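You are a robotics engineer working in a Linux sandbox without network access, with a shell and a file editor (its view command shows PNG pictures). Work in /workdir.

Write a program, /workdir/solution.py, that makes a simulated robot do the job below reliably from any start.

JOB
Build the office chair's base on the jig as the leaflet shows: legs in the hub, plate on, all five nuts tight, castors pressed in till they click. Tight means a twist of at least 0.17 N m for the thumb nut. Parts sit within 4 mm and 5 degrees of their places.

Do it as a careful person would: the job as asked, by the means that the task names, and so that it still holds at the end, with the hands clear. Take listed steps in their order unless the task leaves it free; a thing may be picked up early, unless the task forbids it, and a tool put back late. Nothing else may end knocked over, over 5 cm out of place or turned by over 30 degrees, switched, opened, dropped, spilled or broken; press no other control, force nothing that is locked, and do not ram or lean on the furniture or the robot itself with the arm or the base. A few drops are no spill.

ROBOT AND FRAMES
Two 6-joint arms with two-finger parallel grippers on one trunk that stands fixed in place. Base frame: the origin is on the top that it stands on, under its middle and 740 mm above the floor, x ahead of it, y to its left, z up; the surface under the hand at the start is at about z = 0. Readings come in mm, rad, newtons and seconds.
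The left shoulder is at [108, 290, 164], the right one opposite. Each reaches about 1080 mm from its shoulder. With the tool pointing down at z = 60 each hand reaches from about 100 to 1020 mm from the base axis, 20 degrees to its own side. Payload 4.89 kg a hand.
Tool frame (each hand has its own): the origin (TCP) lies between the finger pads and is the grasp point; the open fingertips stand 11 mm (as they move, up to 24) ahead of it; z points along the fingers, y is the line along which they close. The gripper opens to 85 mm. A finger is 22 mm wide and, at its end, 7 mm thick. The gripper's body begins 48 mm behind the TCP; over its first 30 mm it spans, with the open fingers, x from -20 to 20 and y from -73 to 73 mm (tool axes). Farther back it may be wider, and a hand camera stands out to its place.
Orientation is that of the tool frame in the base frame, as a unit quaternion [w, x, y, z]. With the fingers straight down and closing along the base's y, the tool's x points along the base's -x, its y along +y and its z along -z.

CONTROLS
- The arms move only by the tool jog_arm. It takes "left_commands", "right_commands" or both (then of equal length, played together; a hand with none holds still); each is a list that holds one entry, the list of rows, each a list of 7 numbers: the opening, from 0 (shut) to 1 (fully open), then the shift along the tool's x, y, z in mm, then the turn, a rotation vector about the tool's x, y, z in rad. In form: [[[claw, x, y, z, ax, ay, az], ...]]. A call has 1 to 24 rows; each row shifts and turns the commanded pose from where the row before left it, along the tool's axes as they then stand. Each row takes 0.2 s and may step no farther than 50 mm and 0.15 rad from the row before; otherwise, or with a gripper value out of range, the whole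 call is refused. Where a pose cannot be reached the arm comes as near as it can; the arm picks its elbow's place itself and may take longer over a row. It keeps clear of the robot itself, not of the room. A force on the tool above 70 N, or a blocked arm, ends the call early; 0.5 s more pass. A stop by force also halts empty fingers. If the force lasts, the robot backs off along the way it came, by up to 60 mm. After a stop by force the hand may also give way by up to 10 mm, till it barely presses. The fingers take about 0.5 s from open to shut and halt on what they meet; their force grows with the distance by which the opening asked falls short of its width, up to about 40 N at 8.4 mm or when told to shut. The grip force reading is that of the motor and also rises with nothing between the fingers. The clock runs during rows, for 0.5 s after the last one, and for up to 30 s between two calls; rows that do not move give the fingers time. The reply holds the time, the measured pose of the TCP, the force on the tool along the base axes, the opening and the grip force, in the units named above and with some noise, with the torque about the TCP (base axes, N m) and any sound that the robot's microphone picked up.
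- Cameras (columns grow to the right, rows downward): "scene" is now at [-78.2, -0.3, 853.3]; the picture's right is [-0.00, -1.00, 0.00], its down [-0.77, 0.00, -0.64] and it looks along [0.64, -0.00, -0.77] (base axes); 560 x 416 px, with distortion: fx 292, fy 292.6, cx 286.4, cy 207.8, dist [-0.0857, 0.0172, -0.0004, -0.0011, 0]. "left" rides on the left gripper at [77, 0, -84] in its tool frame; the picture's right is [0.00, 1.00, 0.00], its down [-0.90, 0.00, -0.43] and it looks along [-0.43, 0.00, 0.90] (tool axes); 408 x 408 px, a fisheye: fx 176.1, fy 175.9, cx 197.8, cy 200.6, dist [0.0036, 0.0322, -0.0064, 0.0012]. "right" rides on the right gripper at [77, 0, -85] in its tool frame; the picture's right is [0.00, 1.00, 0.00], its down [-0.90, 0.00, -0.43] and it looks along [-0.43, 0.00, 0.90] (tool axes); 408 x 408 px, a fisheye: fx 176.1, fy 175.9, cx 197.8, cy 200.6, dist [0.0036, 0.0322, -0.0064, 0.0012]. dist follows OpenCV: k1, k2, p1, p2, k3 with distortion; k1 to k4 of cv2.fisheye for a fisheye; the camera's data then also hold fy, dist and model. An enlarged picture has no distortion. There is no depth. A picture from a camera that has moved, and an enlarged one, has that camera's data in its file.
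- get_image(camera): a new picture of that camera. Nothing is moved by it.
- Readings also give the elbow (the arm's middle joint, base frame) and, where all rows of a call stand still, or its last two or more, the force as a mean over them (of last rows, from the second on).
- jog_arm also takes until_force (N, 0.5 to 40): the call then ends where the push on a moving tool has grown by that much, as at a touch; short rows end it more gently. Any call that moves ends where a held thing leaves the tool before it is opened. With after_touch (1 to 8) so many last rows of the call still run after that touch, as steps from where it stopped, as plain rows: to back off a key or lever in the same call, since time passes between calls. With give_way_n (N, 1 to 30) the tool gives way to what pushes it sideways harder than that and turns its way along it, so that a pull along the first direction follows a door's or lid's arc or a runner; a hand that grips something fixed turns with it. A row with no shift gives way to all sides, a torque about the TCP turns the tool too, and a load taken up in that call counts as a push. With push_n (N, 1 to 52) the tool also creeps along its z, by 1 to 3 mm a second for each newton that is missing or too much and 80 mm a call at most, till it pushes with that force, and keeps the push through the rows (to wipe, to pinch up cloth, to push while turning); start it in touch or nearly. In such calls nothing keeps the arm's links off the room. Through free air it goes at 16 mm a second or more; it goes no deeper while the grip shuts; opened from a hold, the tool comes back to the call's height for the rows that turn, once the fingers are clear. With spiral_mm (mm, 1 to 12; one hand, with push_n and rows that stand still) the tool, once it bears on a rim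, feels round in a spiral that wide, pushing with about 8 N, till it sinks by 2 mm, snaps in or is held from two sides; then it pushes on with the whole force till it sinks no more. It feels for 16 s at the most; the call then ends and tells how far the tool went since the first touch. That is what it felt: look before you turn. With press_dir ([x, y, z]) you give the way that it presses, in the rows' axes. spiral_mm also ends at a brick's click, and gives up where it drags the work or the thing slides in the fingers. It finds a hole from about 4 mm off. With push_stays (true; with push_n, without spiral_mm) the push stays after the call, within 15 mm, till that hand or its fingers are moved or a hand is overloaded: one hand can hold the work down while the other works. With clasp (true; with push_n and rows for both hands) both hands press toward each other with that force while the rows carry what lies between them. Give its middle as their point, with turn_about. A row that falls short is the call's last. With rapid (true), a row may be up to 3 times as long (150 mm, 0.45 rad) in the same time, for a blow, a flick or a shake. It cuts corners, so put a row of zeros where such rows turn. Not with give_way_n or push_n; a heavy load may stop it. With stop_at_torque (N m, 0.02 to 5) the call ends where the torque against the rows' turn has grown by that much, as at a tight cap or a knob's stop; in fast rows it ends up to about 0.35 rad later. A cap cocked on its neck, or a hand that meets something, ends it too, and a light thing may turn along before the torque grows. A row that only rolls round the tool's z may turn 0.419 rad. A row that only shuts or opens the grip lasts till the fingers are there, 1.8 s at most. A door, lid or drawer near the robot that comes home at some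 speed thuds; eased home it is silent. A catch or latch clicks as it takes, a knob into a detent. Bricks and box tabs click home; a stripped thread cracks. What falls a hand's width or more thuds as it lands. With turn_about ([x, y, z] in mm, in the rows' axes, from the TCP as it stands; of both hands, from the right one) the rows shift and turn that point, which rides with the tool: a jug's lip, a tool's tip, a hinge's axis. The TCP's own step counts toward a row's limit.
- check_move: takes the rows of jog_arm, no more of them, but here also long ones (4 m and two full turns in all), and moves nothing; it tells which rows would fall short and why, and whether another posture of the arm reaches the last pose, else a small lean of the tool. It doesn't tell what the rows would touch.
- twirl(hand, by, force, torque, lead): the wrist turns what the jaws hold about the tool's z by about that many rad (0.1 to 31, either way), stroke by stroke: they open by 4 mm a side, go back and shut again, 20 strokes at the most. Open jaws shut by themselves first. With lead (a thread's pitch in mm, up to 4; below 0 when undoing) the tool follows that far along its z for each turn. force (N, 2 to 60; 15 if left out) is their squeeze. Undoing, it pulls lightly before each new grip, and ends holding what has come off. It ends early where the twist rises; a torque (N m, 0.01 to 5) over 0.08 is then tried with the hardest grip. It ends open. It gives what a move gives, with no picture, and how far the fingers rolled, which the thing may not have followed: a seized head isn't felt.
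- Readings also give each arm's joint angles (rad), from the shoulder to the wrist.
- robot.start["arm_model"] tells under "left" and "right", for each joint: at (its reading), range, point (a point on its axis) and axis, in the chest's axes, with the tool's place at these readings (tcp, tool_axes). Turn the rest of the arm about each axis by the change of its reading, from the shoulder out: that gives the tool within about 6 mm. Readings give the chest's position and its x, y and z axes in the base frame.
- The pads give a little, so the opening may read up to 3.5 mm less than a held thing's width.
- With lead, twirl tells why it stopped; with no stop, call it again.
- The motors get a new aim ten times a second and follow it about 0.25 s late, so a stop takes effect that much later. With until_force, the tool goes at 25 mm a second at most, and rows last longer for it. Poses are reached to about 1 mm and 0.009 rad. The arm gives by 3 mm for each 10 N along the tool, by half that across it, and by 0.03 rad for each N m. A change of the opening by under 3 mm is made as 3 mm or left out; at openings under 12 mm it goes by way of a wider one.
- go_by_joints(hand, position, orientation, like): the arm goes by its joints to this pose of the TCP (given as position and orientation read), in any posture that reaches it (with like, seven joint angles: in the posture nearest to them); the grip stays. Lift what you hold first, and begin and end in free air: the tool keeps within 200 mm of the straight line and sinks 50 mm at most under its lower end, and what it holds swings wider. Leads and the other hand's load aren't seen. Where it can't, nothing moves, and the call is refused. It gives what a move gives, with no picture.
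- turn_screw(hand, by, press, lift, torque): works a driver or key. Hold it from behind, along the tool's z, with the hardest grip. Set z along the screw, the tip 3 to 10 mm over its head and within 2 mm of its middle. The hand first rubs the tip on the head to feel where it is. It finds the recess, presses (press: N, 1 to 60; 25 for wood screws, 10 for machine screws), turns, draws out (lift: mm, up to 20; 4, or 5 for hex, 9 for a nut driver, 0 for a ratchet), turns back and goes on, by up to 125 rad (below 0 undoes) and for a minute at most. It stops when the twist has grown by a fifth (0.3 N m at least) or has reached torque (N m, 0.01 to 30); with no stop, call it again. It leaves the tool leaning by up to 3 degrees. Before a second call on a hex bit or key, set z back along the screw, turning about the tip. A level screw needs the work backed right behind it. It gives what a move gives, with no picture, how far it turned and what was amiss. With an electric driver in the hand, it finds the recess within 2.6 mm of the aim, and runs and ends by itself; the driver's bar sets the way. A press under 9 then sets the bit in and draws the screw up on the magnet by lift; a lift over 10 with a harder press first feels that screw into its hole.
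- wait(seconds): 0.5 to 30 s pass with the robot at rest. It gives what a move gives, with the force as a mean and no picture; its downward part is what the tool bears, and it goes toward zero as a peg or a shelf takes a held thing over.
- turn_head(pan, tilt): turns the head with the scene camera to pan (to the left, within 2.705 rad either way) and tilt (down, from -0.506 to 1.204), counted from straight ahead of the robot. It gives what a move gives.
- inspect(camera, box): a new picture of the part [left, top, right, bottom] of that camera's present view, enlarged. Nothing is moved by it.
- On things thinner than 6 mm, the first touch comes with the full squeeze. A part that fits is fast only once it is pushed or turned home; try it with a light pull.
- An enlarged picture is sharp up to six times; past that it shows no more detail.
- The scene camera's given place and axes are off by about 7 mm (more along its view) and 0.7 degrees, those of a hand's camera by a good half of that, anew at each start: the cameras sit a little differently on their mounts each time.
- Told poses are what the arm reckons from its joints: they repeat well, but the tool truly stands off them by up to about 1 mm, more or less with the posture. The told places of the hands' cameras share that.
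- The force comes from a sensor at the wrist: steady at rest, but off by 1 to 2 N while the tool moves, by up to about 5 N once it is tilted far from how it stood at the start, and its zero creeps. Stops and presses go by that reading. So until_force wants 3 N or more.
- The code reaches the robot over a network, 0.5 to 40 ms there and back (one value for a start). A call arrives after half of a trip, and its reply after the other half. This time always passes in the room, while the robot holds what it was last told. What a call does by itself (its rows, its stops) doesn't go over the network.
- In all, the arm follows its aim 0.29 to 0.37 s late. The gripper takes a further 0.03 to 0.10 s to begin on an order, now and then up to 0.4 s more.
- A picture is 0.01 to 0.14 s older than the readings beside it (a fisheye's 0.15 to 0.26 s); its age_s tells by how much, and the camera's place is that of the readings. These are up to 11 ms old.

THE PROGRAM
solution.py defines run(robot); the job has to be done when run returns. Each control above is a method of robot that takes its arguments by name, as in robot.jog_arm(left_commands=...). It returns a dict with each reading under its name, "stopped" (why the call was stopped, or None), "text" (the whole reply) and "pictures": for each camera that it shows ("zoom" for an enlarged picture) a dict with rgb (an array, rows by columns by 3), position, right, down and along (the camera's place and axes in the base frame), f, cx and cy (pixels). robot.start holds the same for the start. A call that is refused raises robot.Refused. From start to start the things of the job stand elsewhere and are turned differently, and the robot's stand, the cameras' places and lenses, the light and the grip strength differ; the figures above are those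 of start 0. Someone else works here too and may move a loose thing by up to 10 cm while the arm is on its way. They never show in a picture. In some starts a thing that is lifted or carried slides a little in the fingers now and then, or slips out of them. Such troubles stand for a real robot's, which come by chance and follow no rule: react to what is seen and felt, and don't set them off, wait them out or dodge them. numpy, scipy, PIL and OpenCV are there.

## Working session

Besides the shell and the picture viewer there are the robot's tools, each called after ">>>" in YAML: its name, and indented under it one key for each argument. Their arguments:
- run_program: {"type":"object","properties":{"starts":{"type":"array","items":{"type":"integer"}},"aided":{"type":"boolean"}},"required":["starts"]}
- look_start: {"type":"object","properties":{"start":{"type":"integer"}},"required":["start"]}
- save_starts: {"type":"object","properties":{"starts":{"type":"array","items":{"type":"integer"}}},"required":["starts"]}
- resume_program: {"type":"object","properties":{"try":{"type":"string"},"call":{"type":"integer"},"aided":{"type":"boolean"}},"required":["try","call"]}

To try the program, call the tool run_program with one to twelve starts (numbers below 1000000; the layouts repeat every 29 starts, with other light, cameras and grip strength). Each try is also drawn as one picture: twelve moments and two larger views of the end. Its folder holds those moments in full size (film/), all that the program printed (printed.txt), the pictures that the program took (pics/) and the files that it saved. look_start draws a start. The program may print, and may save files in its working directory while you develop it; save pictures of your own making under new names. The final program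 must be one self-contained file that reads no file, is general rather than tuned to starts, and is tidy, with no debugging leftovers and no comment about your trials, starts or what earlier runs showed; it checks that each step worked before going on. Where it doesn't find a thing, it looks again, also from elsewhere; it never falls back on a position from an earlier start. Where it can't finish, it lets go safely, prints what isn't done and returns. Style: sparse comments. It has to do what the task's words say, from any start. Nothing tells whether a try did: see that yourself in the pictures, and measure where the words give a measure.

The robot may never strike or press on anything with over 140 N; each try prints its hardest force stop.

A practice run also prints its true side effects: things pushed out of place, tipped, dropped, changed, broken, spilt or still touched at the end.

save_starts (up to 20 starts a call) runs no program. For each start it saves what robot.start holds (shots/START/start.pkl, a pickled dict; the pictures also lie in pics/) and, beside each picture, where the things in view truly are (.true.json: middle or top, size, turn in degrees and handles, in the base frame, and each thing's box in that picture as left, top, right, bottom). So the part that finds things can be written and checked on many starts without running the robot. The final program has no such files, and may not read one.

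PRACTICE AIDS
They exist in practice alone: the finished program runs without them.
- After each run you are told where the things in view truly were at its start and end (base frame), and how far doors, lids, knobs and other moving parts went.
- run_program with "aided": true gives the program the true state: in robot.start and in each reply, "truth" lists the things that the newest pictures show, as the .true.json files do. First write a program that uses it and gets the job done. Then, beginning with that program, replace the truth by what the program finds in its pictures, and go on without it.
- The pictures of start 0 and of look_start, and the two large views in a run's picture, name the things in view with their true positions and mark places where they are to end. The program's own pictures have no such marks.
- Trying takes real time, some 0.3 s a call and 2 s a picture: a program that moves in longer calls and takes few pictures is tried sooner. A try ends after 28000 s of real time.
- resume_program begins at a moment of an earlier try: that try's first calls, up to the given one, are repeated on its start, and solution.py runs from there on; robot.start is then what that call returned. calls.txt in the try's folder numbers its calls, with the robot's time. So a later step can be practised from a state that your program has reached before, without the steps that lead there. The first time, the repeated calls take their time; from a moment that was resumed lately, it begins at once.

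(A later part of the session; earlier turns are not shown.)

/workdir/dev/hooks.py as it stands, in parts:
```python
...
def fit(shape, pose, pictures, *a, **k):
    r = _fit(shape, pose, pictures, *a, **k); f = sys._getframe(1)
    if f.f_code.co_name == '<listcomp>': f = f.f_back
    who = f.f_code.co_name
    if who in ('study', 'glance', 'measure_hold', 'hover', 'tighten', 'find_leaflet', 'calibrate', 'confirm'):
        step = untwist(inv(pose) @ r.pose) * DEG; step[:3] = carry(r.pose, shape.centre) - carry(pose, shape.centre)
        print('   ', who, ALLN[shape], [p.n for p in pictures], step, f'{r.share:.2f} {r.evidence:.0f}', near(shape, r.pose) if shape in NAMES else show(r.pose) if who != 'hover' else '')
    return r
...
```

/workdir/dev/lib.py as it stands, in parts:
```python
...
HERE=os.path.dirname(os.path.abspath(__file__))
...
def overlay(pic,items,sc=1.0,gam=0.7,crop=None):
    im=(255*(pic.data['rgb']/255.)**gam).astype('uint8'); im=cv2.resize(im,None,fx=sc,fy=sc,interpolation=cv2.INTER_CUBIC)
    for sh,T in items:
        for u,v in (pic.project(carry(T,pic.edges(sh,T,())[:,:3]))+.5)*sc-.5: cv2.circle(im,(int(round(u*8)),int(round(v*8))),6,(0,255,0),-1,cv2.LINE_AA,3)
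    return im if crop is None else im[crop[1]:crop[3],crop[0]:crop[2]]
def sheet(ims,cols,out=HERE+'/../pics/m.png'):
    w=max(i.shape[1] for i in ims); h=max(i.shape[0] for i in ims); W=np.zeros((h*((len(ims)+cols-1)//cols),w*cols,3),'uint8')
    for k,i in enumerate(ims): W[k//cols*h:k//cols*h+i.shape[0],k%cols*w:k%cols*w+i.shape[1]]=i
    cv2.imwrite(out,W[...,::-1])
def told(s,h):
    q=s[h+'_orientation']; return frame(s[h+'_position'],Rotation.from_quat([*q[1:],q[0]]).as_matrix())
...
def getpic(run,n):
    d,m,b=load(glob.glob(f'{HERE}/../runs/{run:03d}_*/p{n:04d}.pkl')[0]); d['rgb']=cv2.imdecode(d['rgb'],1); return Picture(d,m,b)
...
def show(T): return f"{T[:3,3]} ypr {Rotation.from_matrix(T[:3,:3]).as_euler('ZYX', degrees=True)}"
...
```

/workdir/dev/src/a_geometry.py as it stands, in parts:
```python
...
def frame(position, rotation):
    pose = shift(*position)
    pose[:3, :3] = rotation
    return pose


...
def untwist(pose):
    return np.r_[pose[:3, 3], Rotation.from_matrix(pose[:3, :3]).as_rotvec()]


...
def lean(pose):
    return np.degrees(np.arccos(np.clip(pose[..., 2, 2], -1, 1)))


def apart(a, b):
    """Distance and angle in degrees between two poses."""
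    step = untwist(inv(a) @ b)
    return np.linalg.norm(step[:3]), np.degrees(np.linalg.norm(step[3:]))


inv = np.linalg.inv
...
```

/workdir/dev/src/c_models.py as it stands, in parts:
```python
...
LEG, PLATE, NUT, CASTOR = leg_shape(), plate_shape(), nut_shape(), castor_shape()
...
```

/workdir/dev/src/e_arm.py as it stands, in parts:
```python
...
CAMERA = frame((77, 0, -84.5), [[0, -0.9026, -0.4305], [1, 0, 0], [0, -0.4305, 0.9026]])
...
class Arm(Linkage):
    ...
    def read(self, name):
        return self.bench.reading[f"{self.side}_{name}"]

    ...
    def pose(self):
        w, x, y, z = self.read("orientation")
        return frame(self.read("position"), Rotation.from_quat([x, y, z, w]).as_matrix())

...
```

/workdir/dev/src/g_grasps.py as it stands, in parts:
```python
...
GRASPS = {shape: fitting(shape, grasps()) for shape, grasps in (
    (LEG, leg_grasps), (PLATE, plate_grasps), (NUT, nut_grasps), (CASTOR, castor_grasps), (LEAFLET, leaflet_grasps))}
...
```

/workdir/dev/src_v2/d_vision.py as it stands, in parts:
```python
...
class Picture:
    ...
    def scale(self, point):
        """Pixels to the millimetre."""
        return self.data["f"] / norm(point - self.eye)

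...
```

View /workdir/runs/021_start0/film.png

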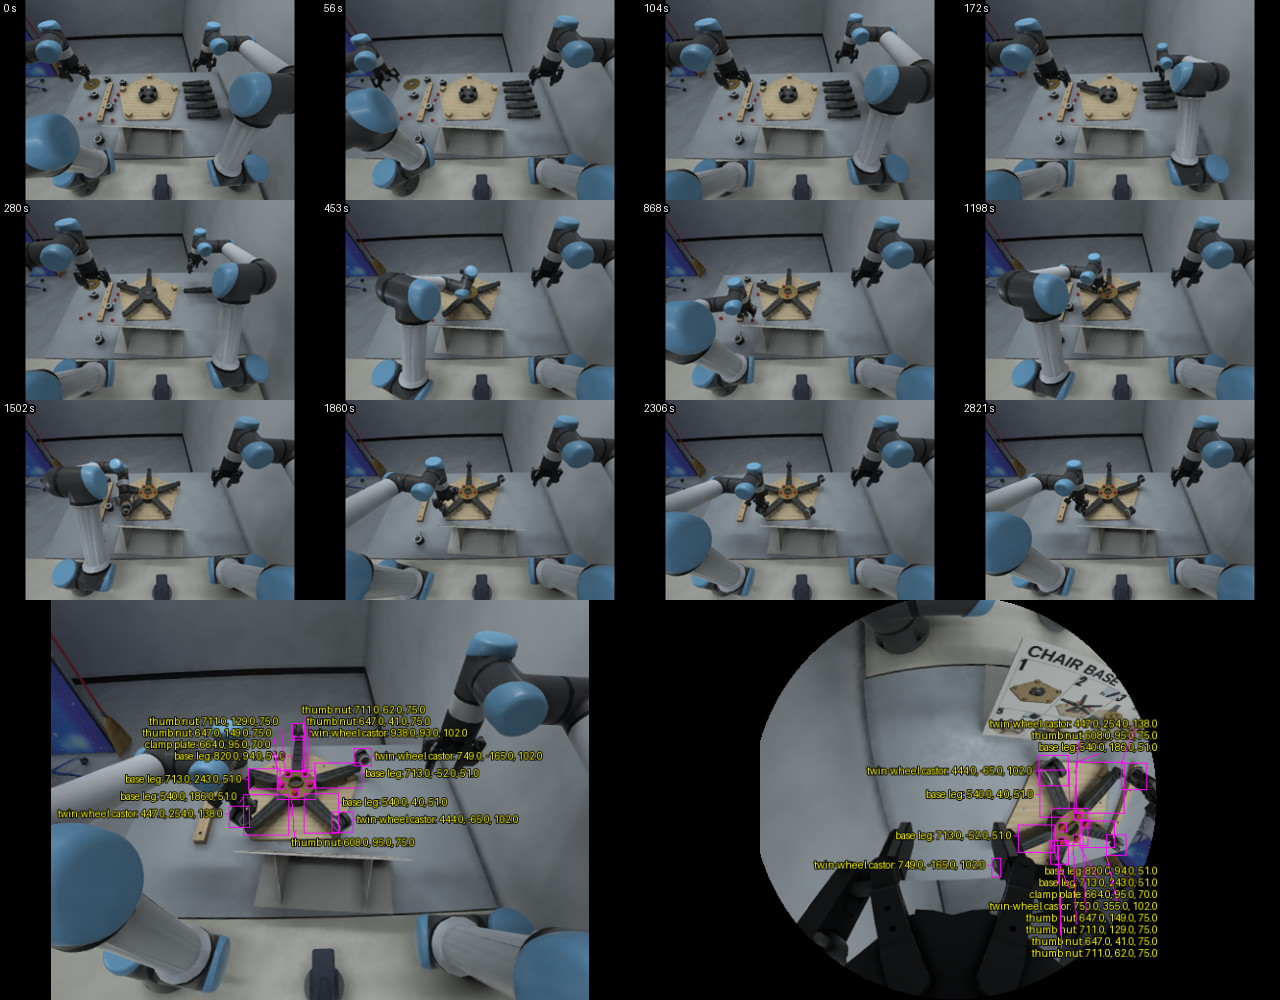

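```bash
cd /workdir/dev; cat > t19.py <<'E'
from lib import *
ims=[getpic(21,n).data['rgb'] for n in (217,219,248)]
ims=[cv2.resize((255*(i/255.)**.7).astype('uint8'),(500,500)) for i in ims]
sheet(ims,3)
E
python3 t19.py; cd /workdir/runs/021_start0; awk '/^== castor 1/,/^== tidying/' printed.txt | cut -c1-230 | head -200
```

```text
== castor 1 call 382 t=1430.6 real 1688 missing [0, 0, 0, 0]
    study castor [385, 388] [ 0.8 -0.2  0.5 -0.1 -0.1  0.2] 0.88 157 | est-true [-1.7 -0.9  1.5] yaw -8.0 tilt 90
    recognise castor [385, 388] -> [662.3 564.8  25.5] ypr [-8.4 -0.2 90. ] 0.87 152 | est-true [-1.6 -0.9  1.5] yaw -8.0 tilt 90 3.7s
  take #388 left castor at [679.3 543.1  25.5] cost 14.5 w 57 g [20.  7. 33.] ypr [ -90.  -60. -180.] to seat [459.9 243.4  82.7] ypr [-81.   0.   0.]
    glance castor [390] [ 0.1 -0.2 -0.2  0.  -0.1 -0.2] 0.96 107 | est-true [-1.5 -1.1  1.3] yaw -8.0 tilt 90
   -> width 57.1
  insert #393 
    measure_hold castor [397] [-1.2  0.   1.7  0.1  0.4 -0. ] 0.71 43 | est-true [-1.2 -0.6  2. ] yaw -81.0 tilt 0
    hover leg [397] [-0.1 -1.   0.  -0.   0.  -0.2] 0.77 21 | est-true [-0.7 -1.3  1.9] yaw 144.0 tilt 0
    #399 t=1470.2 jog_arm {'until_force': 5} p=[471.9, 223.9, 117.6] F=[0.5, 3.0, 1.5] w=57.1 g=39.8 ['stopped in row 12 (left hand): TOUCH']
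    #400 t=1487.5 jog_arm {'push_n': 11, 'spiral_mm': 4} p=[470.5, 221.9, 117.0] F=[1.3, 5.7, 8.6] w=57.1 g=39.0 ['the left tool went since the first touch: [-1.3, -2.0, -0.4]']
    measure_hold castor [401] [ 0.4  0.1 -0.2  3.9  0.4  0.8] 0.55 16 | est-true [-0.4 -0.2  1.7] yaw -79.0 tilt 1
    measure_hold castor [401] [-0.4  0.1  0.3  0.1  1.   0.7] 0.56 18 | est-true [-0.4 -0.   1.7] yaw -79.0 tilt 1
    measure_hold castor [401] [ 3.   0.4 -2.1  6.5  0.2  0.9] 0.43 -8 | est-true [-12.3  -2.5  -7.3] yaw -79.0 tilt 1
    measure_hold castor [401] [-1.3 -0.2 -0.5 -2.6  0.3 -0.1] 0.48 3 | est-true [-9.4 -1.7 -4.9] yaw -79.0 tilt 1
    measure_hold castor [401] [1.8 0.1 7.8 0.1 0.3 0.7] 0.54 -1 | est-true [-0.5 -0.3  1. ] yaw -79.0 tilt 1
    measure_hold castor [404] [-0.   0.1 -0.3  0.1  1.   0.3] 0.54 16 | est-true [-0.6  0.4  1.8] yaw -82.0 tilt 4
    measure_hold castor [404] [-0.   0.1 -0.3  0.1  1.   0.3] 0.54 16 | est-true [-0.6  0.4  1.8] yaw -82.0 tilt 4
    measure_hold castor [404] [ 1.9 -0.3  0.9  2.9 -0.8 -0.1] 0.41 -10 | est-true [-12.4  -2.3  -6.1] yaw -82.0 tilt 4
    measure_hold castor [404] [ 2.6  0.3  7.1  0.1 -0.1  0.4] 0.52 -3 | est-true [-0.8 -0.   1.2] yaw -82.0 tilt 4
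    measure_hold castor [404] [-0.8 -0.3 -1.6 -0.1  1.1  1.2] 0.36 -18 | est-true [3.4 0.8 5.2] yaw -82.0 tilt 4
    hover leg [404] [ 1.2  0.2  0.  -0.   0.   0.2] 0.42 -3 | est-true [1.5 1.9 1.9] yaw 145.0 tilt 0
    #406 t=1496.9 jog_arm {'until_force': 5} p=[472.0, 224.9, 126.6] F=[1.0, 3.1, 0.6] w=57.1 g=39.1 ['stopped in row 7 (left hand): TOUCH']
    #407 t=1502.1 jog_arm {'push_n': 11, 'spiral_mm': 4} p=[472.2, 225.2, 117.3] F=[0.6, 2.0, 2.8] w=57.1 g=39.3 ['the left tool went since the first touch: [0.0, 0.3, -9.2]', 'stopped in row 6 (left hand): it sank and bears again
    measure_hold castor [408] [-0.2  0.2  0.3  0.4  0.8  0.1] 0.55 17 | est-true [-1.2  0.8  2.2] yaw -82.0 tilt 0
    measure_hold castor [408] [-0.2  0.2  0.3  0.4  0.8  0.1] 0.55 17 | est-true [-1.2  0.8  2.2] yaw -82.0 tilt 0
    measure_hold castor [408] [-0.6 -0.2  2.5 -2.6 -0.4 -0.9] 0.47 2 | est-true [-11.   -1.   -5.2] yaw -82.0 tilt 0
    measure_hold castor [408] [ 3.1  0.5 -2.1  6.6  0.1  0.1] 0.39 -16 | est-true [-13.4  -1.1  -6.3] yaw -82.0 tilt 0
    measure_hold castor [408] [2.2 0.5 7.7 0.6 0.9 0.1] 0.52 -4 | est-true [-1.3  0.8  1.5] yaw -82.0 tilt 0
    measure_hold castor [411] [ 0.3  0.3 -0.2  0.6  0.2 -0.7] 0.61 28 | est-true [-0.3  0.2  1.4] yaw -82.0 tilt 4
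    measure_hold castor [411] [ 1.6  0.8  3.5  0.5  0.3 -0.6] 0.59 19 | est-true [-0.4  0.3  1.2] yaw -82.0 tilt 4
    measure_hold castor [411] [-1.  -0.1 -4.   0.6 -0.  -0.6] 0.60 22 | est-true [-0.2  0.2  1.6] yaw -82.0 tilt 4
    measure_hold castor [411] [ 2.3  0.4  0.6  3.8  0.  -0.1] 0.45 -2 | est-true [-12.1  -2.   -6.6] yaw -82.0 tilt 4
    measure_hold castor [411] [-0.2  0.4 -1.8  1.2  1.2 -0.2] 0.51 9 | est-true [-9.9 -1.2 -4.6] yaw -82.0 tilt 4
    hover leg [411] [ 0.5 -0.8  0.   0.   0.  -0.4] 0.70 16 | est-true [-0.2 -1.1  1.9] yaw 144.0 tilt 0
    #413 t=1510.9 jog_arm {'until_force': 5} p=[472.2, 224.1, 137.9] F=[0.1, 3.1, 2.5] w=57.1 g=39.2 ['stopped in row 4 (left hand): TOUCH']
    #414 t=1518.1 jog_arm {'push_n': 11, 'spiral_mm': 4} p=[472.2, 226.0, 124.8] F=[0.2, 3.1, -0.6] w=57.1 g=39.5 ['the left tool went since the first touch: [0.1, 1.8, -13.0]', 'stopped in row 6 (left hand): it sank and bears aga
    measure_hold castor [415] [ 0.3  0.2  0.3  0.8  0.7 -0.1] 0.59 24 | est-true [-0.9  1.5  2. ] yaw -82.0 tilt 3
    measure_hold castor [415] [ 0.3  0.2  0.3  0.8  0.7 -0.1] 0.59 24 | est-true [-0.9  1.5  2. ] yaw -82.0 tilt 3
    measure_hold castor [415] [ 2.4  0.1 -3.1  5.7  0.1  0.4] 0.41 -11 | est-true [-14.6  -1.   -6.7] yaw -82.0 tilt 3
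    measure_hold castor [415] [2.8 0.8 7.3 0.7 0.8 0.4] 0.53 -2 | est-true [-1.3  1.5  1.1] yaw -82.0 tilt 3
    measure_hold castor [415] [-0.5 -0.1 -0.5 -2.1 -0.  -0.5] 0.52 11 | est-true [-10.1  -0.2  -4. ] yaw -82.0 tilt 3
castor 1: the castor does not go into its seat
  set_down #416 
    measure_hold castor [419] [-0.7  0.4  1.3 -3.1 -1.4 -0.5] 0.85 63 | est-true [-1.9 -1.5  1.2] yaw -5.0 tilt 87
    #420 t=1532.3 jog_arm {'until_force': 4} p=[519.3, 570.4, 31.9] F=[0.9, 1.0, 1.6] w=57.1 g=39.2 ['stopped in row 13 (left hand): TOUCH']
  look_at #422 [472.  225.8   0. ] 300
  make_room #425 cost 15.6
  slide_leaflet #425 
  take #425 left leaflet at [297.7  69.3 131.5] 
   -> width 2.7
    find_leaflet leaflet [437, 440] [ 5.7  2.1  0.1  0.1 -0.2 -1.8] 0.80 42 [390.7 -16.1   0.5] ypr [-4.8 -0.2  0.1]
    study castor [443, 445] [ 0.3 -0.1 -0.  -0.  -3.4 -0.2] 0.79 126 | est-true [-1.6 -1.4  1.5] yaw -4.0 tilt 90
    recognise castor [443, 445] -> [499.7 602.9  25.5] ypr [-3.8  0.3 89.8] 0.81 133 | est-true [-1.6 -1.3  1.5] yaw -4.0 tilt 90 3.4s
  take #445 left castor at [518.4 582.7  25.5] cost 3.8 w 57 g [20.  7. 33.] ypr [  90.   60. -180.] to seat [917.8  94.8  82.7] ypr [0. 0. 0.]
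    glance castor [448] [0.3 0.5 0.1 0.  0.2 0.1] 0.93 81 | est-true [-1.3 -0.9  1.5] yaw -4.0 tilt 90
   -> width 57.5
  insert #451 
    measure_hold castor [455] [-0.9 -0.3 -0.   0.2  0.7  1.7] 0.82 52 | est-true [-1.5 -0.1  1.6] yaw 1.0 tilt 0
    hover leg [455] [-1.4 -2.4  0.1 -0.   0.  -0.1] 0.88 40 | est-true [-1.9 -2.6  1.9] yaw 0.0 tilt 0
    #457 t=1618.9 jog_arm {'until_force': 5} p=[938.0, 99.7, 138.7] F=[-1.3, -0.6, 3.5] w=57.5 g=39.4 ['stopped in row 4 (left hand): TOUCH']
    #458 t=1623.9 jog_arm {'push_n': 11, 'spiral_mm': 4} p=[938.1, 100.7, 118.9] F=[-1.5, -0.5, 4.0] w=57.5 g=39.5 ['the left tool went since the first touch: [0.3, 1.3, -19.9]', 'stopped in row 6 (left hand): it sank and bears ag
   -> depth [-1.2 -1.3  3.5 -0.   1.  -0.2]
  press_home #458 
    #459 t=1625.8 jog_arm {'push_n': 18} p=[938.5, 100.8, 118.3] F=[-3.0, -0.9, 17.6] w=57.5 g=39.9 []
    #460 t=1627.6 jog_arm {'push_n': 22} p=[938.6, 101.0, 118.0] F=[-3.3, -0.9, 20.8] w=57.5 g=39.1 []
    #461 t=1629.5 jog_arm {'push_n': 26} p=[938.4, 101.0, 117.1] F=[-5.6, -0.5, 25.1] w=57.1 g=39.6 ['heard: snap']
    #462 t=1631.4 jog_arm {'push_n': 2} p=[938.2, 100.8, 117.4] F=[-3.4, 0.1, -0.4] w=57.1 g=39.5 []
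    glance castor [465] [-1.1 -1.4  1.8  0.5  0.5 -0.8] 0.95 76 | est-true [-1.3  0.5  1.5] yaw -1.0 tilt 0
== castor 2 call 465 t=1634.5 real 1970 missing [0, 0, 0, 0]
    study castor [470, 472] [ 0.6  0.1  1.2  0.   0.4 -0. ] 0.85 140 | est-true [-1.  -0.4  2.2] yaw 127.0 tilt 90
    recognise castor [470, 472] -> [797.8 285.1  26.1] ypr [127.2  -0.7  90.4] 0.85 141 | est-true [-1.1 -0.4  2.2] yaw 127.0 tilt 90 5.4s
  take #472 left castor at [800.9 312.6  26.2] cost 9.8 w 57 g [20.  7. 33.] ypr [  90.   60. -180.] to seat [459.9 -54.1  82.7] ypr [-9.  0.  0.]
    glance castor [474] [ 0.1 -0.5  0.  -0.  -0.2 -0. ] 0.95 85 | est-true [-1.  -1.   2.3] yaw 127.0 tilt 90
   -> width 57.1
  insert #477 
    measure_hold castor [480] [-0.7 -0.7  1.5 -0.3  0.   0.9] 0.82 55 | est-true [-0.8  1.   0.8] yaw -10.0 tilt 1
    hover leg [480] [ 0.1  1.1 -0.   0.  -0.   0. ] 0.96 29 | est-true [-0.5 -0.3  1.8] yaw -144.0 tilt 0
    #482 t=1683.2 jog_arm {'until_force': 5} p=[481.6, -48.5, 117.0] F=[-1.1, 0.3, 3.1] w=57.1 g=40.3 ['stopped in row 12 (left hand): TOUCH']
   -> depth [-0.4  1.3  2.9 -0.   0.4 -0.3]
    study castor [488, 491] [ 0.9 -0.1  1.6 -0.6 -2.4 -1.9] 0.76 100 | est-true [-0.4 -0.4  0.3] yaw -11.0 tilt 0
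    recognise castor [488, 491] -> [466.3 -54.7  81.2] ypr [-10.8  -9.9  -0.4] 0.79 108 | est-true [ 1.5 -0.6  0.4] yaw -11.0 tilt 0 10.0s
  take #491 right castor at [482.5 -57.6 103.4] cost 0.1 w 48.0 g [12.   0.  42.9] ypr [180.   0. 180.] to seat [ 743.  -146.    82.7] ypr [-72.   0.   0.]
    glance castor [493] [ 0.1  0.2  0.   0.1 -0.   0. ] 0.62 25 | est-true [ 1.6 -0.5  0.4] yaw -11.0 tilt 0
   -> width 48.1
  insert #496 
    measure_hold castor [498] [-1.3  1.   0.2  0.   8.1  0.1] 0.73 28 | est-true [-0.5 -0.6 -0.1] yaw -72.0 tilt 10
    measure_hold castor [500] [-0.1  1.   0.4 -0.   2.   0. ] 0.74 44 | est-true [-0.3  0.1  1.1] yaw -72.0 tilt 2
    hover leg [500] [-0.5  0.8  0.   0.  -0.  -0.1] 1.00 34 | est-true [-1.   0.3  1.9] yaw -72.0 tilt 0
    #502 t=1730.7 jog_arm {'until_force': 5} p=[746.5, -154.4, 126.0] F=[0.2, -0.2, 2.5] w=48.1 g=39.6 ['stopped in row 12 (right hand): TOUCH']
   -> depth [-1.1  0.   2.6 -0.  -0.  -0.2]
  press_home #502 
    #503 t=1732.5 jog_arm {'push_n': 18} p=[746.7, -154.4, 125.6] F=[-3.4, -1.5, 15.7] w=48.1 g=39.8 []
    #504 t=1734.4 jog_arm {'push_n': 22} p=[746.4, -154.5, 124.6] F=[-3.4, -0.6, 21.9] w=48.1 g=39.8 ['heard: snap']
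    #505 t=1736.3 jog_arm {'push_n': 2} p=[746.1, -154.9, 124.9] F=[0.2, -0.6, 0.0] w=48.1 g=39.0 []
    glance castor [508] [-0.7  0.8  2.1  0.2  0.3 -0.1] 0.65 29 | est-true [-0.5  0.8  1.8] yaw -72.0 tilt 0
== castor 3 call 508 t=1739.4 real 2101 missing [0, 0, 0, 0]
    study castor [513, 515] [ 0.2 -0.9  1.9 -1.2  0.6  0.2] 0.69 90 | est-true [-2.4  0.6  1.6] yaw -68.0 tilt 90
    recognise castor [513, 515] -> [885.  500.8  25.9] ypr [-68.   -0.   90.1] 0.88 158 | est-true [-1.1 -0.9  1.9] yaw -68.0 tilt 90 3.3s
  take #515 left castor at [874.9 475.1  25.9] cost 6.7 w 53.5 g [25.1  6.2 38.6] ypr [ 129.3   23.9 -116.3] to seat [742.8 335.5  82.7] ypr [72.  0.  0.]
    glance castor [519] [-0.5  0.  -0.1 -0.  -0.1  0.1] 0.81 60 | est-true [-1.6 -0.9  1.9] yaw -68.0 tilt 90
   -> width 53.1
  insert #522 
    measure_hold castor [525] [-1.9 -1.1  1.2  2.1  3.1  4.3] 0.82 37 | est-true [-1.9  0.7  0.8] yaw 72.0 tilt 1
    hover leg [525] [-0.2 -1.3  0.  -0.   0.   0.2] 0.90 37 | est-true [-0.7 -1.3  1.9] yaw 72.0 tilt 0
    #527 t=1789.9 jog_arm {'until_force': 5} p=[745.6, 360.2, 127.1] F=[-1.3, -1.5, 1.0] w=53.1 g=40.4 ['stopped in row 11 (left hand): TOUCH']
    #528 t=1800.6 jog_arm {'push_n': 11, 'spiral_mm': 4} p=[746.2, 365.2, 122.1] F=[-1.6, -2.7, 4.7] w=53.1 g=40.2 ['the left tool went since the first touch: [0.6, 4.4, -4.3]', 'stopped in row 6 (left hand): it sank and bears aga
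   -> depth [1.2 1.1 3.4 1.2 3.4 1.4]
  press_home #528 
    #529 t=1802.4 jog_arm {'push_n': 18} p=[746.1, 364.8, 121.6] F=[-2.7, -2.9, 16.6] w=53.1 g=39.4 []
    #530 t=1804.3 jog_arm {'push_n': 22} p=[746.5, 365.3, 120.7] F=[-3.8, -3.1, 21.2] w=53.1 g=39.7 []
    #531 t=1806.2 jog_arm {'push_n': 26} p=[746.2, 364.3, 120.4] F=[-4.2, -6.5, 24.2] w=53.1 g=39.6 ['heard: snap']
    #532 t=1808.0 jog_arm {'push_n': 2} p=[746.5, 363.7, 121.3] F=[-1.1, -4.0, -0.7] w=53.1 g=39.3 []
    glance castor [535] [-0.7  1.4  1.1  3.4 -0.7 -2.6] 0.78 41 | est-true [-1.7  0.9  0.8] yaw 68.0 tilt 0
== castor 4 call 535 t=1811.6 real 2206 missing [0, 0, 0, 0]
    study castor [539, 541] [ 0.8  0.2 -0.9  0.2  0.1 -0.4] 0.90 163 | est-true [-1.4 -0.9  1.5] yaw -153.0 tilt 90
    recognise castor [539, 541] -> [582.  359.   25.6] ypr [-153.5    0.2   90. ] 0.88 156 | est-true [-1.4 -0.9  1.5] yaw -153.0 tilt 90 3.6s
  take #541 left castor at [555.6 367.1  25.5] cost 10.8 w 57 g [20.  7. 33.] ypr [  90.   60. -180.] to seat [459.9 243.4  82.7] ypr [9. 0. 0.]
    glance castor [543] [ 0.5  0.1  0.  -0.  -0.1  0.1] 0.91 77 | est-true [-0.9 -0.8  1.6] yaw -153.0 tilt 90
   -> width 57.1
  insert #546 
    measure_hold castor [549] [-0.8 -0.3 -0.1  0.3  0.3  1.5] 0.84 56 | est-true [-0.7  1.1  1.2] yaw 9.0 tilt 0
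    hover leg [549] [-0.  -1.2  0.1  0.   0.   0. ] 0.84 78 | est-true [-0.7 -0.5  1.9] yaw 144.0 tilt 0
    #551 t=1851.4 jog_arm {'until_force': 5} p=[479.0, 253.0, 118.8] F=[-1.3, -0.7, 4.7] w=57.1 g=39.7 ['stopped in row 13 (left hand): TOUCH']
   -> depth [-0.6 -1.   3.1 -0.4  0.1 -0.1]
    study castor [557, 559] [-0.3 -2.1  2.5 -0.3 -0.2 -1.3] 0.82 128 | est-true [-0.6 -0.5  1.2] yaw 8.0 tilt 0
    recognise castor [557, 559] -> [459.3 241.7  85.3] ypr [ 7.7  0.3 -0.3] 0.83 135 | est-true [-0.7 -0.6  1.2] yaw 8.0 tilt 0 10.6s
  take #559 left castor at [479.3 244.4 104.2] cost 0.0 w 48.0 g [12.   0.  42.9] ypr [180.   0. 180.] to seat [459.9 -54.1  82.7] ypr [-144.    0.    0.]
    glance castor [562] [-0.4 -0.  -0.1  0.2 -0.1 -0.2] 0.77 47 | est-true [-1.1 -0.6  1.1] yaw 8.0 tilt 0
   -> width 48.1
  insert #565 
    measure_hold castor [568] [-1.4 -0.5  0.5  0.2 -0.7 -0. ] 0.79 47 | est-true [-1.1  0.2  0.8] yaw -144.0 tilt 0
    hover leg [568] [-0.6  0.4  0.   0.   0.  -0.1] 0.97 34 | est-true [-1.2  0.   1.9] yaw -144.0 tilt 0
    #570 t=1900.7 jog_arm {'until_force': 5} p=[450.2, -60.1, 127.9] F=[-0.1, 0.1, 2.4] w=48.1 g=39.6 ['stopped in row 13 (left hand): TOUCH']
   -> depth [ 0.6 -1.3  2.7  0.1 -0.1 -0.2]
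  press_home #570 
    #571 t=1902.6 jog_arm {'push_n': 18} p=[450.8, -60.4, 127.5] F=[-1.9, 2.2, 17.1] w=48.1 g=39.7 []
    #572 t=1904.4 jog_arm {'push_n': 22} p=[451.2, -60.5, 127.3] F=[-3.2, 3.1, 21.8] w=48.1 g=39.8 []
    #573 t=1906.3 jog_arm {'push_n': 26} p=[451.0, -60.4, 126.9] F=[-2.2, 0.8, 25.0] w=48.1 g=39.2 []
    #574 t=1908.2 jog_arm {'push_n': 30} p=[451.5, -60.2, 126.2] F=[-2.0, 4.1, 28.1] w=48.1 g=39.0 ['heard: snap']
    #575 t=1910.1 jog_arm {'push_n': 2} p=[450.8, -60.1, 126.5] F=[2.1, 0.4, 1.8] w=48.1 g=39.8 []
    glance castor [578] [-0.1  0.8  2.9  0.2  0.3 -0.2] 0.87 59 | est-true [-0.3 -0.1  2.6] yaw -144.0 tilt 0
== castor 5 call 578 t=1913.2 real 2350 missing [0, 0, 0, 0]
  make_room #578 cost 16.8
    study castor [582, 584] [ 0.3  0.4  0.2 -0.1 -0.2  0.4] 0.88 159 | est-true [-0.7  0.2  1.5] yaw -107.0 tilt 90
    recognise castor [582, 584] -> [331.5 400.5  25.5] ypr [-107.5   -0.1   90. ] 0.88 160 | est-true [-0.6  0.2  1.5] yaw -107.0 tilt 90 3.4s
  take #584 left castor at [307.4 387.2  25.5] cost 16.8 w 57 g [20.   7.8 26.9] ypr [ 90. -75.  -0.] to table [497.8 602.   24. ] ypr [ 0.  0. 90.]
    glance castor [586] [-0.2 -0.4  0.   0.1  0.1 -0.1] 0.84 64 | est-true [-0.8 -0.2  1.6] yaw -107.0 tilt 90
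   -> width 57.1
  set_down #589 
    measure_hold castor [591] [-0.8  0.3  0.7 -0.2 -0.3  0.1] 0.73 41 | est-true [-0.3 -1.3  2.8] yaw 0.0 tilt 90
    #592 t=1946.2 jog_arm {'until_force': 4} p=[518.4, 574.6, 33.6] F=[0.0, 0.4, 2.6] w=57.1 g=39.8 ['stopped in row 12 (left hand): TOUCH']
    study castor [597, 599] [-0.4  0.7 -1.3  0.3  0.7 -0.2] 0.88 160 | est-true [-0.7 -0.5  1.2] yaw 0.0 tilt 90
    recognise castor [597, 599] -> [497.1 602.3  25.2] ypr [ 0.4 -0.1 90.1] 0.88 160 | est-true [-0.7 -0.5  1.2] yaw 0.0 tilt 90 3.7s
  take #599 left castor at [517.3 583.5  25.2] cost 9.5 w 57 g [20.   5.7 34.7] ypr [ 90.  45. 180.] to seat [459.9 243.4  82.7] ypr [-171.    0.    0.]
    glance castor [602] [-0.2  0.2  0.1  0.  -0.  -0.1] 0.90 77 | est-true [-0.9 -0.3  1.3] yaw 0.0 tilt 90
   -> width 57.1
  insert #605 
    measure_hold castor [609] [-0.5  0.4  0.1 -0.8 -0.3 -0.1] 0.94 69 | est-true [-0.2 -1.   1. ] yaw -171.0 tilt 0
    hover leg [609] [-0.2 -1.9 -0.   0.   0.   0.1] 0.91 27 | est-true [-0.9 -1.2  1.8] yaw 144.0 tilt 0
    #611 t=1991.2 jog_arm {'until_force': 5} p=[441.6, 232.3, 120.5] F=[1.7, 1.2, 1.8] w=57.1 g=39.1 ['stopped in row 13 (left hand): TOUCH']
   -> depth [ 0.1  1.9  3.2 -0.3 -0.   0.2]
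    study castor [616, 618] [-0.4 -1.6  3.4  0.2  0.2  0.3] 0.75 101 | est-true [-1.3 -0.3  2.1] yaw -171.0 tilt 0
    recognise castor [616, 618] -> [459.5 241.8  86.2] ypr [-170.7    0.2    0.2] 0.75 102 | est-true [-1.4 -0.4  2.1] yaw -171.0 tilt 0 7.3s
  take #618 left castor at [439.6 238.6 105.1] cost 0.0 w 48.0 g [12.   0.  42.9] ypr [  0.   0. 180.] to seat [459.9 243.4  82.7] ypr [144.   0.   0.]
    glance castor [620] [-0.1 -0.1 -0.1 -0.1  0.1 -0. ] 0.60 20 | est-true [-1.5 -0.4  2. ] yaw -171.0 tilt 0
   -> width 48.1
  insert #623 
    measure_hold castor [625] [-0.1 -0.8  0.8 -0.2 -1.6 -0.1] 0.64 19 | est-true [-0.9 -0.7  2.7] yaw 144.0 tilt 0
    measure_hold castor [625] [-0.1 -0.8  0.8 -0.2 -1.6 -0.1] 0.64 19 | est-true [-0.9 -0.7  2.7] yaw 144.0 tilt 0
    measure_hold castor [625] [-2.4  0.8  1.5 -0.1 -8.4 -0.3] 0.65 11 | est-true [-0.5 -1.1  2.5] yaw 144.0 tilt 0
    measure_hold castor [625] [ 0.  -0.7  1.6 -0.2 -0.6  0.4] 0.77 35 | est-true [-3.5  1.3  1.9] yaw 144.0 tilt 0
    measure_hold castor [625] [ 0.5 -0.9 -0.7 -0.4  5.   0.3] 0.71 25 | est-true [ 2.8 -3.1  3. ] yaw 144.0 tilt 0
    measure_hold castor [627] [ 0.5 -0.3  0.8  0.1  1.9 -0. ] 0.63 21 | est-true [-3.   0.7  2.3] yaw 144.0 tilt 8
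    measure_hold castor [627] [ 0.9 -0.3 -0.2 -0.3  1.   0. ] 0.67 27 | est-true [ 0.5 -1.5  2.8] yaw 144.0 tilt 8
    measure_hold castor [627] [ 2.5 -1.8 -0.9  0.2  4.9 -0. ] 0.71 29 | est-true [-0.9 -0.9  2.3] yaw 144.0 tilt 8
    measure_hold castor [627] [-3.1  2.5  2.1 -0.2 -2.5  0.1] 0.66 21 | est-true [ 0.7 -1.8  2.6] yaw 144.0 tilt 8
    measure_hold castor [627] [ 0.5 -0.7  1.5  0.8  4.9 -0.1] 0.54 6 | est-true [-1.2 -0.9 -0.5] yaw 144.0 tilt 8
    measure_hold castor [629] [-0.4 -0.1 -0.4 -0.1  2.9 -0. ] 0.70 28 | est-true [-1.1 -1.   1.7] yaw 144.0 tilt 5
    measure_hold castor [629] [ 1.2 -1.4 -0.8 -0.  -0.  -0. ] 0.67 25 | est-true [-2.  -0.4  2.9] yaw 144.0 tilt 5
    measure_hold castor [629] [-0.4 -0.1 -0.4 -0.1  2.9 -0. ] 0.70 28 | est-true [-1.1 -1.   1.7] yaw 144.0 tilt 5
    measure_hold castor [629] [-1.4  0.8  1.  -0.4  0.   0. ] 0.70 28 | est-true [ 0.5 -1.9  2. ] yaw 144.0 tilt 5
    measure_hold castor [629] [ 0.2 -0.1  0.4 -0.9 -3.4 -0.5] 0.58 13 | est-true [ 5.1 -5.1  3.8] yaw 144.0 tilt 5
    hover leg [629] [ 0.3 -2.1  0.1  0.   0.  -0. ] 0.92 39 | est-true [-0.4 -1.3  1.9] yaw 144.0 tilt 0
    #631 t=2033.4 jog_arm {'until_force': 5} p=[452.9, 248.0, 149.8] F=[0.3, 0.4, 1.7] w=48.1 g=39.6 ['stopped in row 3 (left hand): TOUCH']
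    #632 t=2045.4 jog_arm {'push_n': 11, 'spiral_mm': 4} p=[457.2, 247.2, 141.6] F=[0.5, 0.3, 2.0] w=48.1 g=39.9 ['the left tool went since the first touch: [4.2, -0.5, -8.3]', 'stopped in row 6 (left hand): it sank and bears agai
    measure_hold castor [633] [ 0.5 -0.3 -0.3  0.6  1.6 -0. ] 0.74 34 | est-true [-0.2 -1.8  1.3] yaw 144.0 tilt 6
    measure_hold castor [636] [-0.4  0.3 -0.  -0.4 -1.   0.1] 0.69 29 | est-true [-0.6 -1.4  1.1] yaw 144.0 tilt 9
    measure_hold castor [636] [ 1.9 -1.4 -1.5 -0.4  6.1  0. ] 0.68 24 | est-true [-0.9 -1.2  1.3] yaw 144.0 tilt 9
    measure_hold castor [636] [-0.4  0.3 -0.  -0.4 -1.   0.1] 0.69 29 | est-true [-0.6 -1.4  1.1] yaw 144.0 tilt 9
    measure_hold castor [636] [-1.5  1.1  1.3 -0.4 -3.9 -0. ] 0.65 21 | est-true [ 0.9 -2.6  1.1] yaw 144.0 tilt 9
    measure_hold castor [636] [ 0.1 -0.   3.4 -0.5 -1.1  0. ] 0.76 34 | est-true [-3.2  0.6  1.9] yaw 144.0 tilt 9
    measure_hold castor [638] [ 0.1 -0.4  0.8 -0.1  1.3  0.1] 0.63 21 | est-true [-3.   1.2  2.4] yaw 144.0 tilt 8
    measure_hold castor [638] [ 0.3 -0.6 -0.2 -0.2  0.6  0.1] 0.67 26 | est-true [ 0.3 -1.3  3. ] yaw 144.0 tilt 8
    measure_hold castor [638] [-2.3  1.3  2.5 -0.  -1.6  0. ] 0.63 17 | est-true [ 0.9 -1.8  2.9] yaw 144.0 tilt 8
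    measure_hold castor [638] [ 2.5 -2.2 -0.7 -0.1  6.   0.1] 0.68 23 | est-true [-0.5 -0.7  2.7] yaw 144.0 tilt 8
    measure_hold castor [638] [-2.2  1.4  1.5 -0.  -3.6  0.5] 0.55 11 | est-true [-8.8  5.5  0.3] yaw 144.0 tilt 8
    measure_hold castor [640] [-1.1  0.8 -0.4  0.1 -3.  -0.1] 0.67 25 | est-true [-0.1 -1.   1.9] yaw 144.0 tilt 8
    measure_hold castor [640] [ 1.2 -0.8  1.1  0.1  6.5 -0.1] 0.74 28 | est-true [-0.5 -0.6  1.9] yaw 144.0 tilt 8
    measure_hold castor [640] [ 0.3 -0.2 -0.3  0.1 -2.8 -0.2] 0.70 28 | est-true [ 0.1 -1.1  1.8] yaw 144.0 tilt 8
```

View /workdir/pics/m.png

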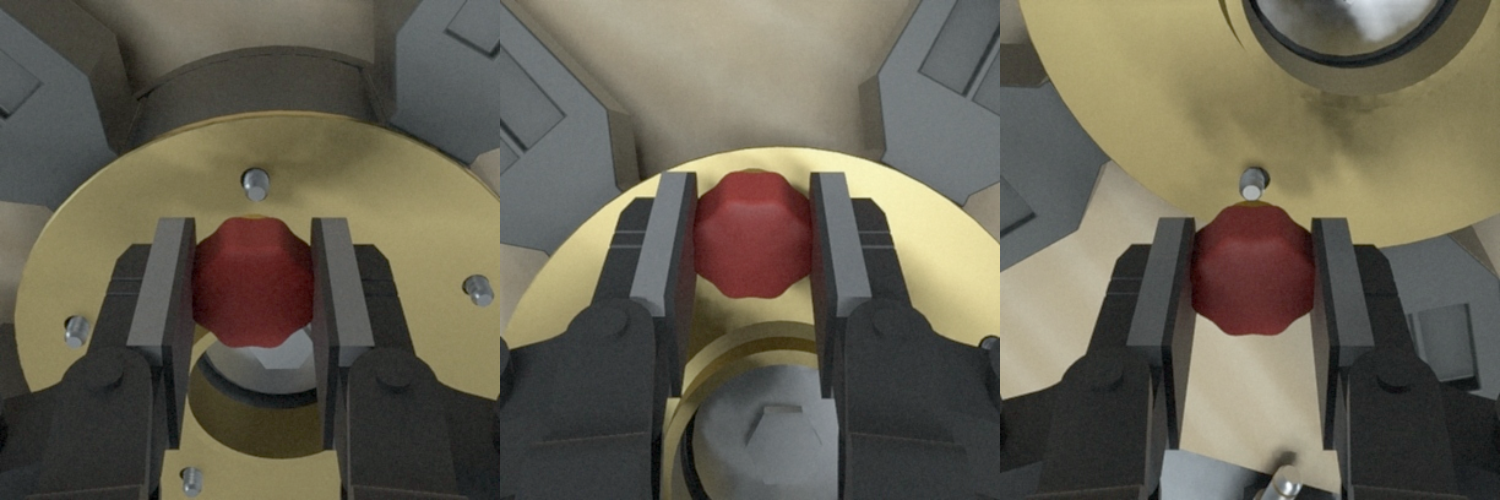

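```bash
cd /workdir/dev; grep -n "measure_hold nut\|take #.* thumb nut" ../runs/021_start0/printed.txt | cut -c1-200; cat > t19.py <<'E'
from lib import *
import re
log=open(glob.glob(HERE+'/../runs/021_*/printed.txt')[0]).read()
ims=[]
for n,ang in ((217,67.5),(248,157.5)):
    p=getpic(21,n); tool=p.told@inv(CAMERA)
    print(show(tool))
    for g in GRASPS[NUT]:
        if lean(g.pose)>179 and g.cost==0: break
    T=tool@inv(g.pose)
    ims.append(overlay(p,[(NUT,T)],500/p.data['rgb'].shape[0]))
    print(p.data['rgb'].shape,p.scale(T[:3,3]))
    for sl in ((2,.4,2,1.5,3,2),(2,.4,2,.3,.3,2)):
        r=fit(NUT,T,[p],sl,pivot=tool); print(untwist(inv(tool)@r.pose@inv(T)@tool)*[1,1,1,57,57,57],r.share,r.evidence)
        ims.append(overlay(p,[(NUT,r.pose)],500/p.data['rgb'].shape[0]))
sheet(ims,3)
E
python3 t19.py
```

```text
113:  take #209 left thumb nut at [500.3 525.2  10.4] cost 0.1 w 24 g [ 0.  -0.  31.7] ypr [-67.5   0.  180. ] to seat [711.  128.4  70.3] ypr [96.  0.  0.]
117:    measure_hold nut [217] [-0.6 -0.4  3.7 24.8 10.2 -0.1] 0.67 -92 | est-true [0.7 0.4 4. ] yaw 73.0 tilt 2
118:    measure_hold nut [217] [-3.3 -1.9 -2.8  7.1  2.5 -0.7] 0.94 8 | est-true [1.  0.6 5.3] yaw 73.0 tilt 2
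119:    measure_hold nut [217] [ 0.5  0.2  3.1  9.8  3.9 -0.5] 0.86 -4 | est-true [0.7 0.4 4.6] yaw 73.0 tilt 2
120:    measure_hold nut [217] [ 4.1  2.1  8.1  6.1  2.5 -0.4] 0.86 -17 | est-true [0.4 0.2 4.2] yaw 73.0 tilt 2
121:    measure_hold nut [217] [6.7 3.7 9.5 1.1 0.4 0.2] 0.76 -25 | est-true [-2.5 -1.3 -2.2] yaw 73.0 tilt 2
122:    measure_hold nut [219] [ 0.2  0.5  0.9 -0.3  0.   0.5] 0.86 13 | est-true [-1.5 -0.9  6.2] yaw 77.0 tilt 30
126:    measure_hold nut [223] [ 0.1 -0.2  1.4  0.7  0.1 -1.3] 0.97 17 | est-true [-0.5 -0.1  7.8] yaw 76.0 tilt 26
127:    measure_hold nut [226] [-0.4 -0.1 -0.8  0.1  0.7  1. ] 0.94 17 | est-true [-1.  -0.7  6.1] yaw 77.0 tilt 27
137:  take #239 left thumb nut at [696.2 128.2  74.8] cost 0.9 w 24 g [-0.  -0.  31.7] ypr [-157.5    0.  -180. ] to seat [711.  128.4  70.3] ypr [36.  0.  0.]
141:    measure_hold nut [248] [-1.2 -0.9 -1.3  0.6  0.7  0.2] 0.87 17 | est-true [-0.7 -0.2 -1.5] yaw -77.0 tilt 3
162:  take #267 left thumb nut at [631.2 355.   10.4] cost 0.1 w 24 g [ 0.  -0.  31.7] ypr [112.5   0.  180. ] to seat [607.4  94.7  70.3] ypr [-90.   0.   0.]
166:    measure_hold nut [275] [-1.  -0.5 -1.1 -1.4 -0.7  0.8] 0.90 18 | est-true [-2.1 -1.4 -0.1] yaw 159.0 tilt 1
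188:  take #296 left thumb nut at [444.6 340.8  10. ] cost 0.2 w 24 g [ 0.  -0.  31.7] ypr [-22.5   0.  180. ] to seat [711.   61.1  70.3] ypr [-36.   0.   0.]
192:    measure_hold nut [305] [-1.8  1.  -1.4 -0.3  2.6  0.6] 0.78 11 | est-true [-1.7 -0.3 -0.8] yaw -14.0 tilt 2
213:  take #326 left thumb nut at [464.9 576.8  11.2] cost 0.0 w 24 g [ 0.  -0.  31.7] ypr [-22.5   0.  180. ] to seat [646.9 149.2  70.3] ypr [108.   0.   0.]
217:    measure_hold nut [335] [-1.  -1.8 -1.4  3.2  4.9  0.1] 0.93 15 | est-true [-1.6 -1.7 -0.9] yaw 176.0 tilt 3
239:  take #355 left thumb nut at [689.3 345.7  11. ] cost 3.7 w 24 g [14.   0.  31.6] ypr [180. -40. 180.] to seat [647.   40.2  70.3] ypr [-108.    0.    0.]
243:    measure_hold nut [365] [-1.  -0.   1.8 -0.5 -2.1  1.5] 1.00 13 | est-true [-0.9 -1.6  2.6] yaw -174.0 tilt 3
247:    measure_hold nut [369] [-0.1  0.8 -1.4 -0.5  0.2 -0.5] 1.00 15 | est-true [-1.1 -0.9  2.4] yaw -177.0 tilt 0
[709.7  128.38 120.3 ] ypr [ 28.64   0.15 179.61]
(408, 408, 3) 3.7329036354026255
[-0.97 -0.02  1.86  0.39 -3.97  0.84] 0.9007165431976318 15.352082221068715
[-2.01 -0.17  1.5   0.01 -0.09  0.44] 0.7656335234642029 11.987210417718487
[709.7  128.7  120.53] ypr [-121.49   -0.51  179.9 ]
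(408, 408, 3) 3.7333773524728384
[ 0.75 -0.1   1.69  0.2   0.3   0.21] 0.9297556281089783 20.15006686373967
[ 0.93 -0.16  1.64  0.02 -0.04  0.02] 0.930165708065033 20.06624660094155
```

View /workdir/pics/m.png

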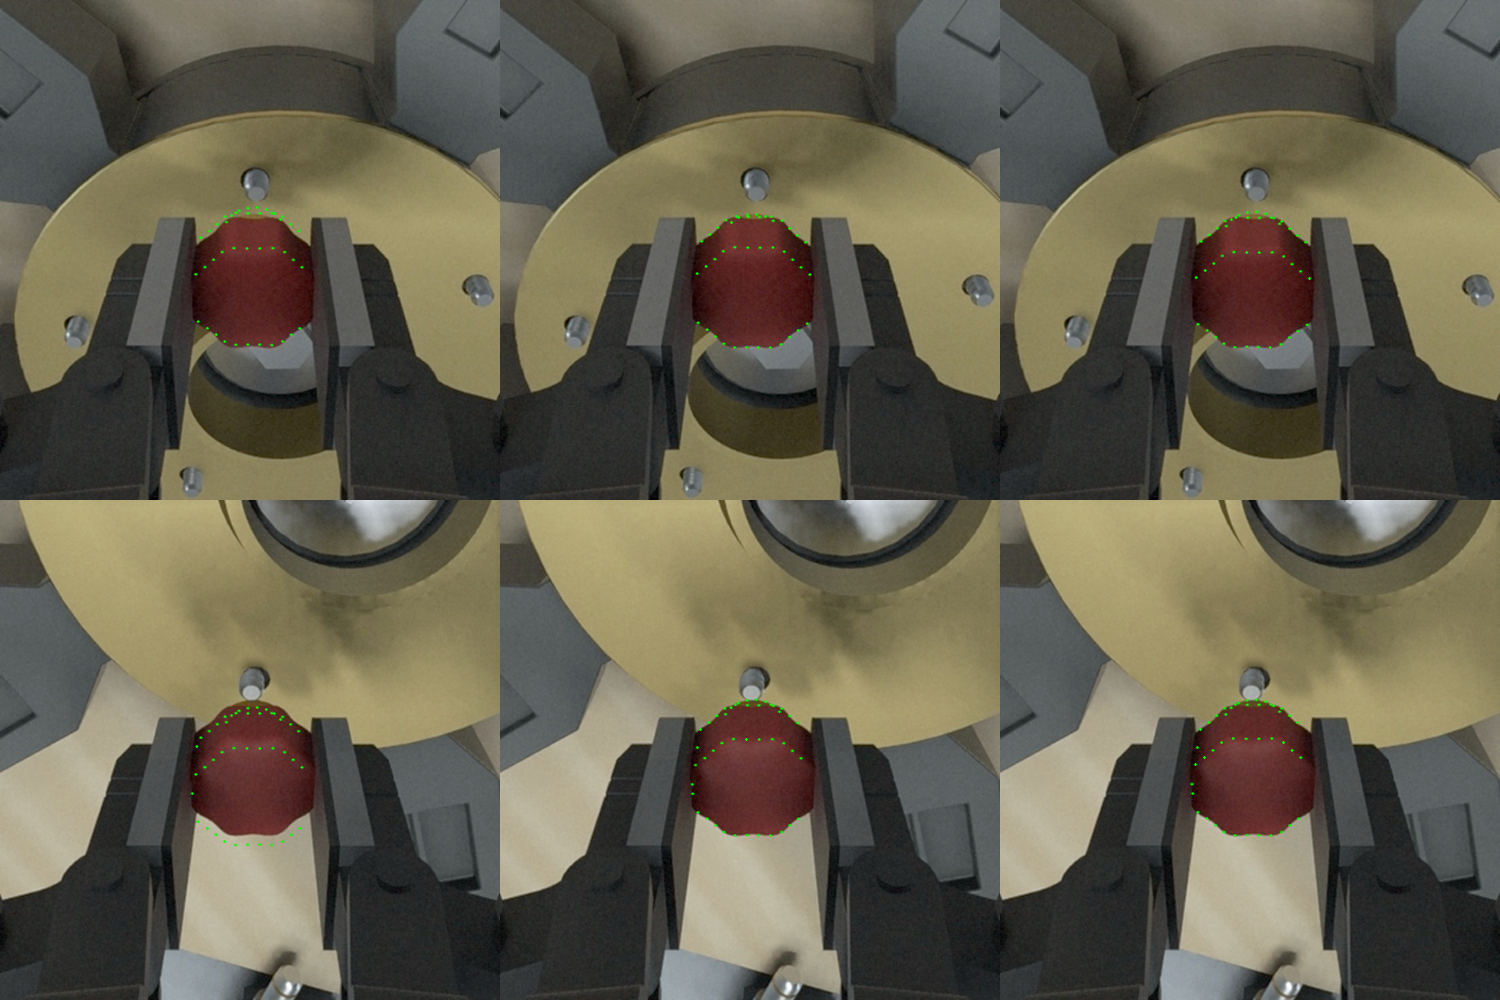

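```bash
cd /workdir/dev; cat > t19.py <<'E'
from lib import *
def grasp_like(shape,p,w,ypr):
    R=Rotation.from_euler('ZYX',ypr,degrees=True).as_matrix()
    return min((g for g in GRASPS[shape] if g.width==w),key=lambda g:sum(apart(g.pose,frame(p,R))))
ims=[]
for n,p_,w,ypr in ((625,(12,0,42.9),48,(0,0,180)),(568,(12,0,42.9),48,(180,0,180)),(397,(20,7,33),57,(-90,-60,180))):
    p=getpic(21,n); tool=p.told@inv(CAMERA)
    g=grasp_like(CASTOR,p_,w,ypr)
    T=tool@inv(g.pose)
    ims.append(overlay(p,[],600/p.data['rgb'].shape[0],gam=.5))
    r=fit(CASTOR,T,[p],(1.5,.4,1.5,1,.5,1.5),(3,1.5,.8),pivot=tool); print(untwist(inv(tool)@r.pose@inv(T)@tool)*[1,1,1,57,57,57],r.share,r.evidence)
    ims.append(overlay(p,[(CASTOR,r.pose)],600/p.data['rgb'].shape[0],gam=.5))
sheet(ims[::2]+ims[1::2],3)
E
python3 t19.py
```

```text
[-1.37 -0.41  0.1   0.22  0.24  0.27] 0.6727319359779358 25.616642143575834
[-0.05 -0.26  0.47 -0.19 -0.12  0.11] 0.8083670139312744 50.612072380289256
[ 1.02  0.02 -0.21 -0.09 -0.09 -0.04] 0.7080878019332886 43.611319201425744
```

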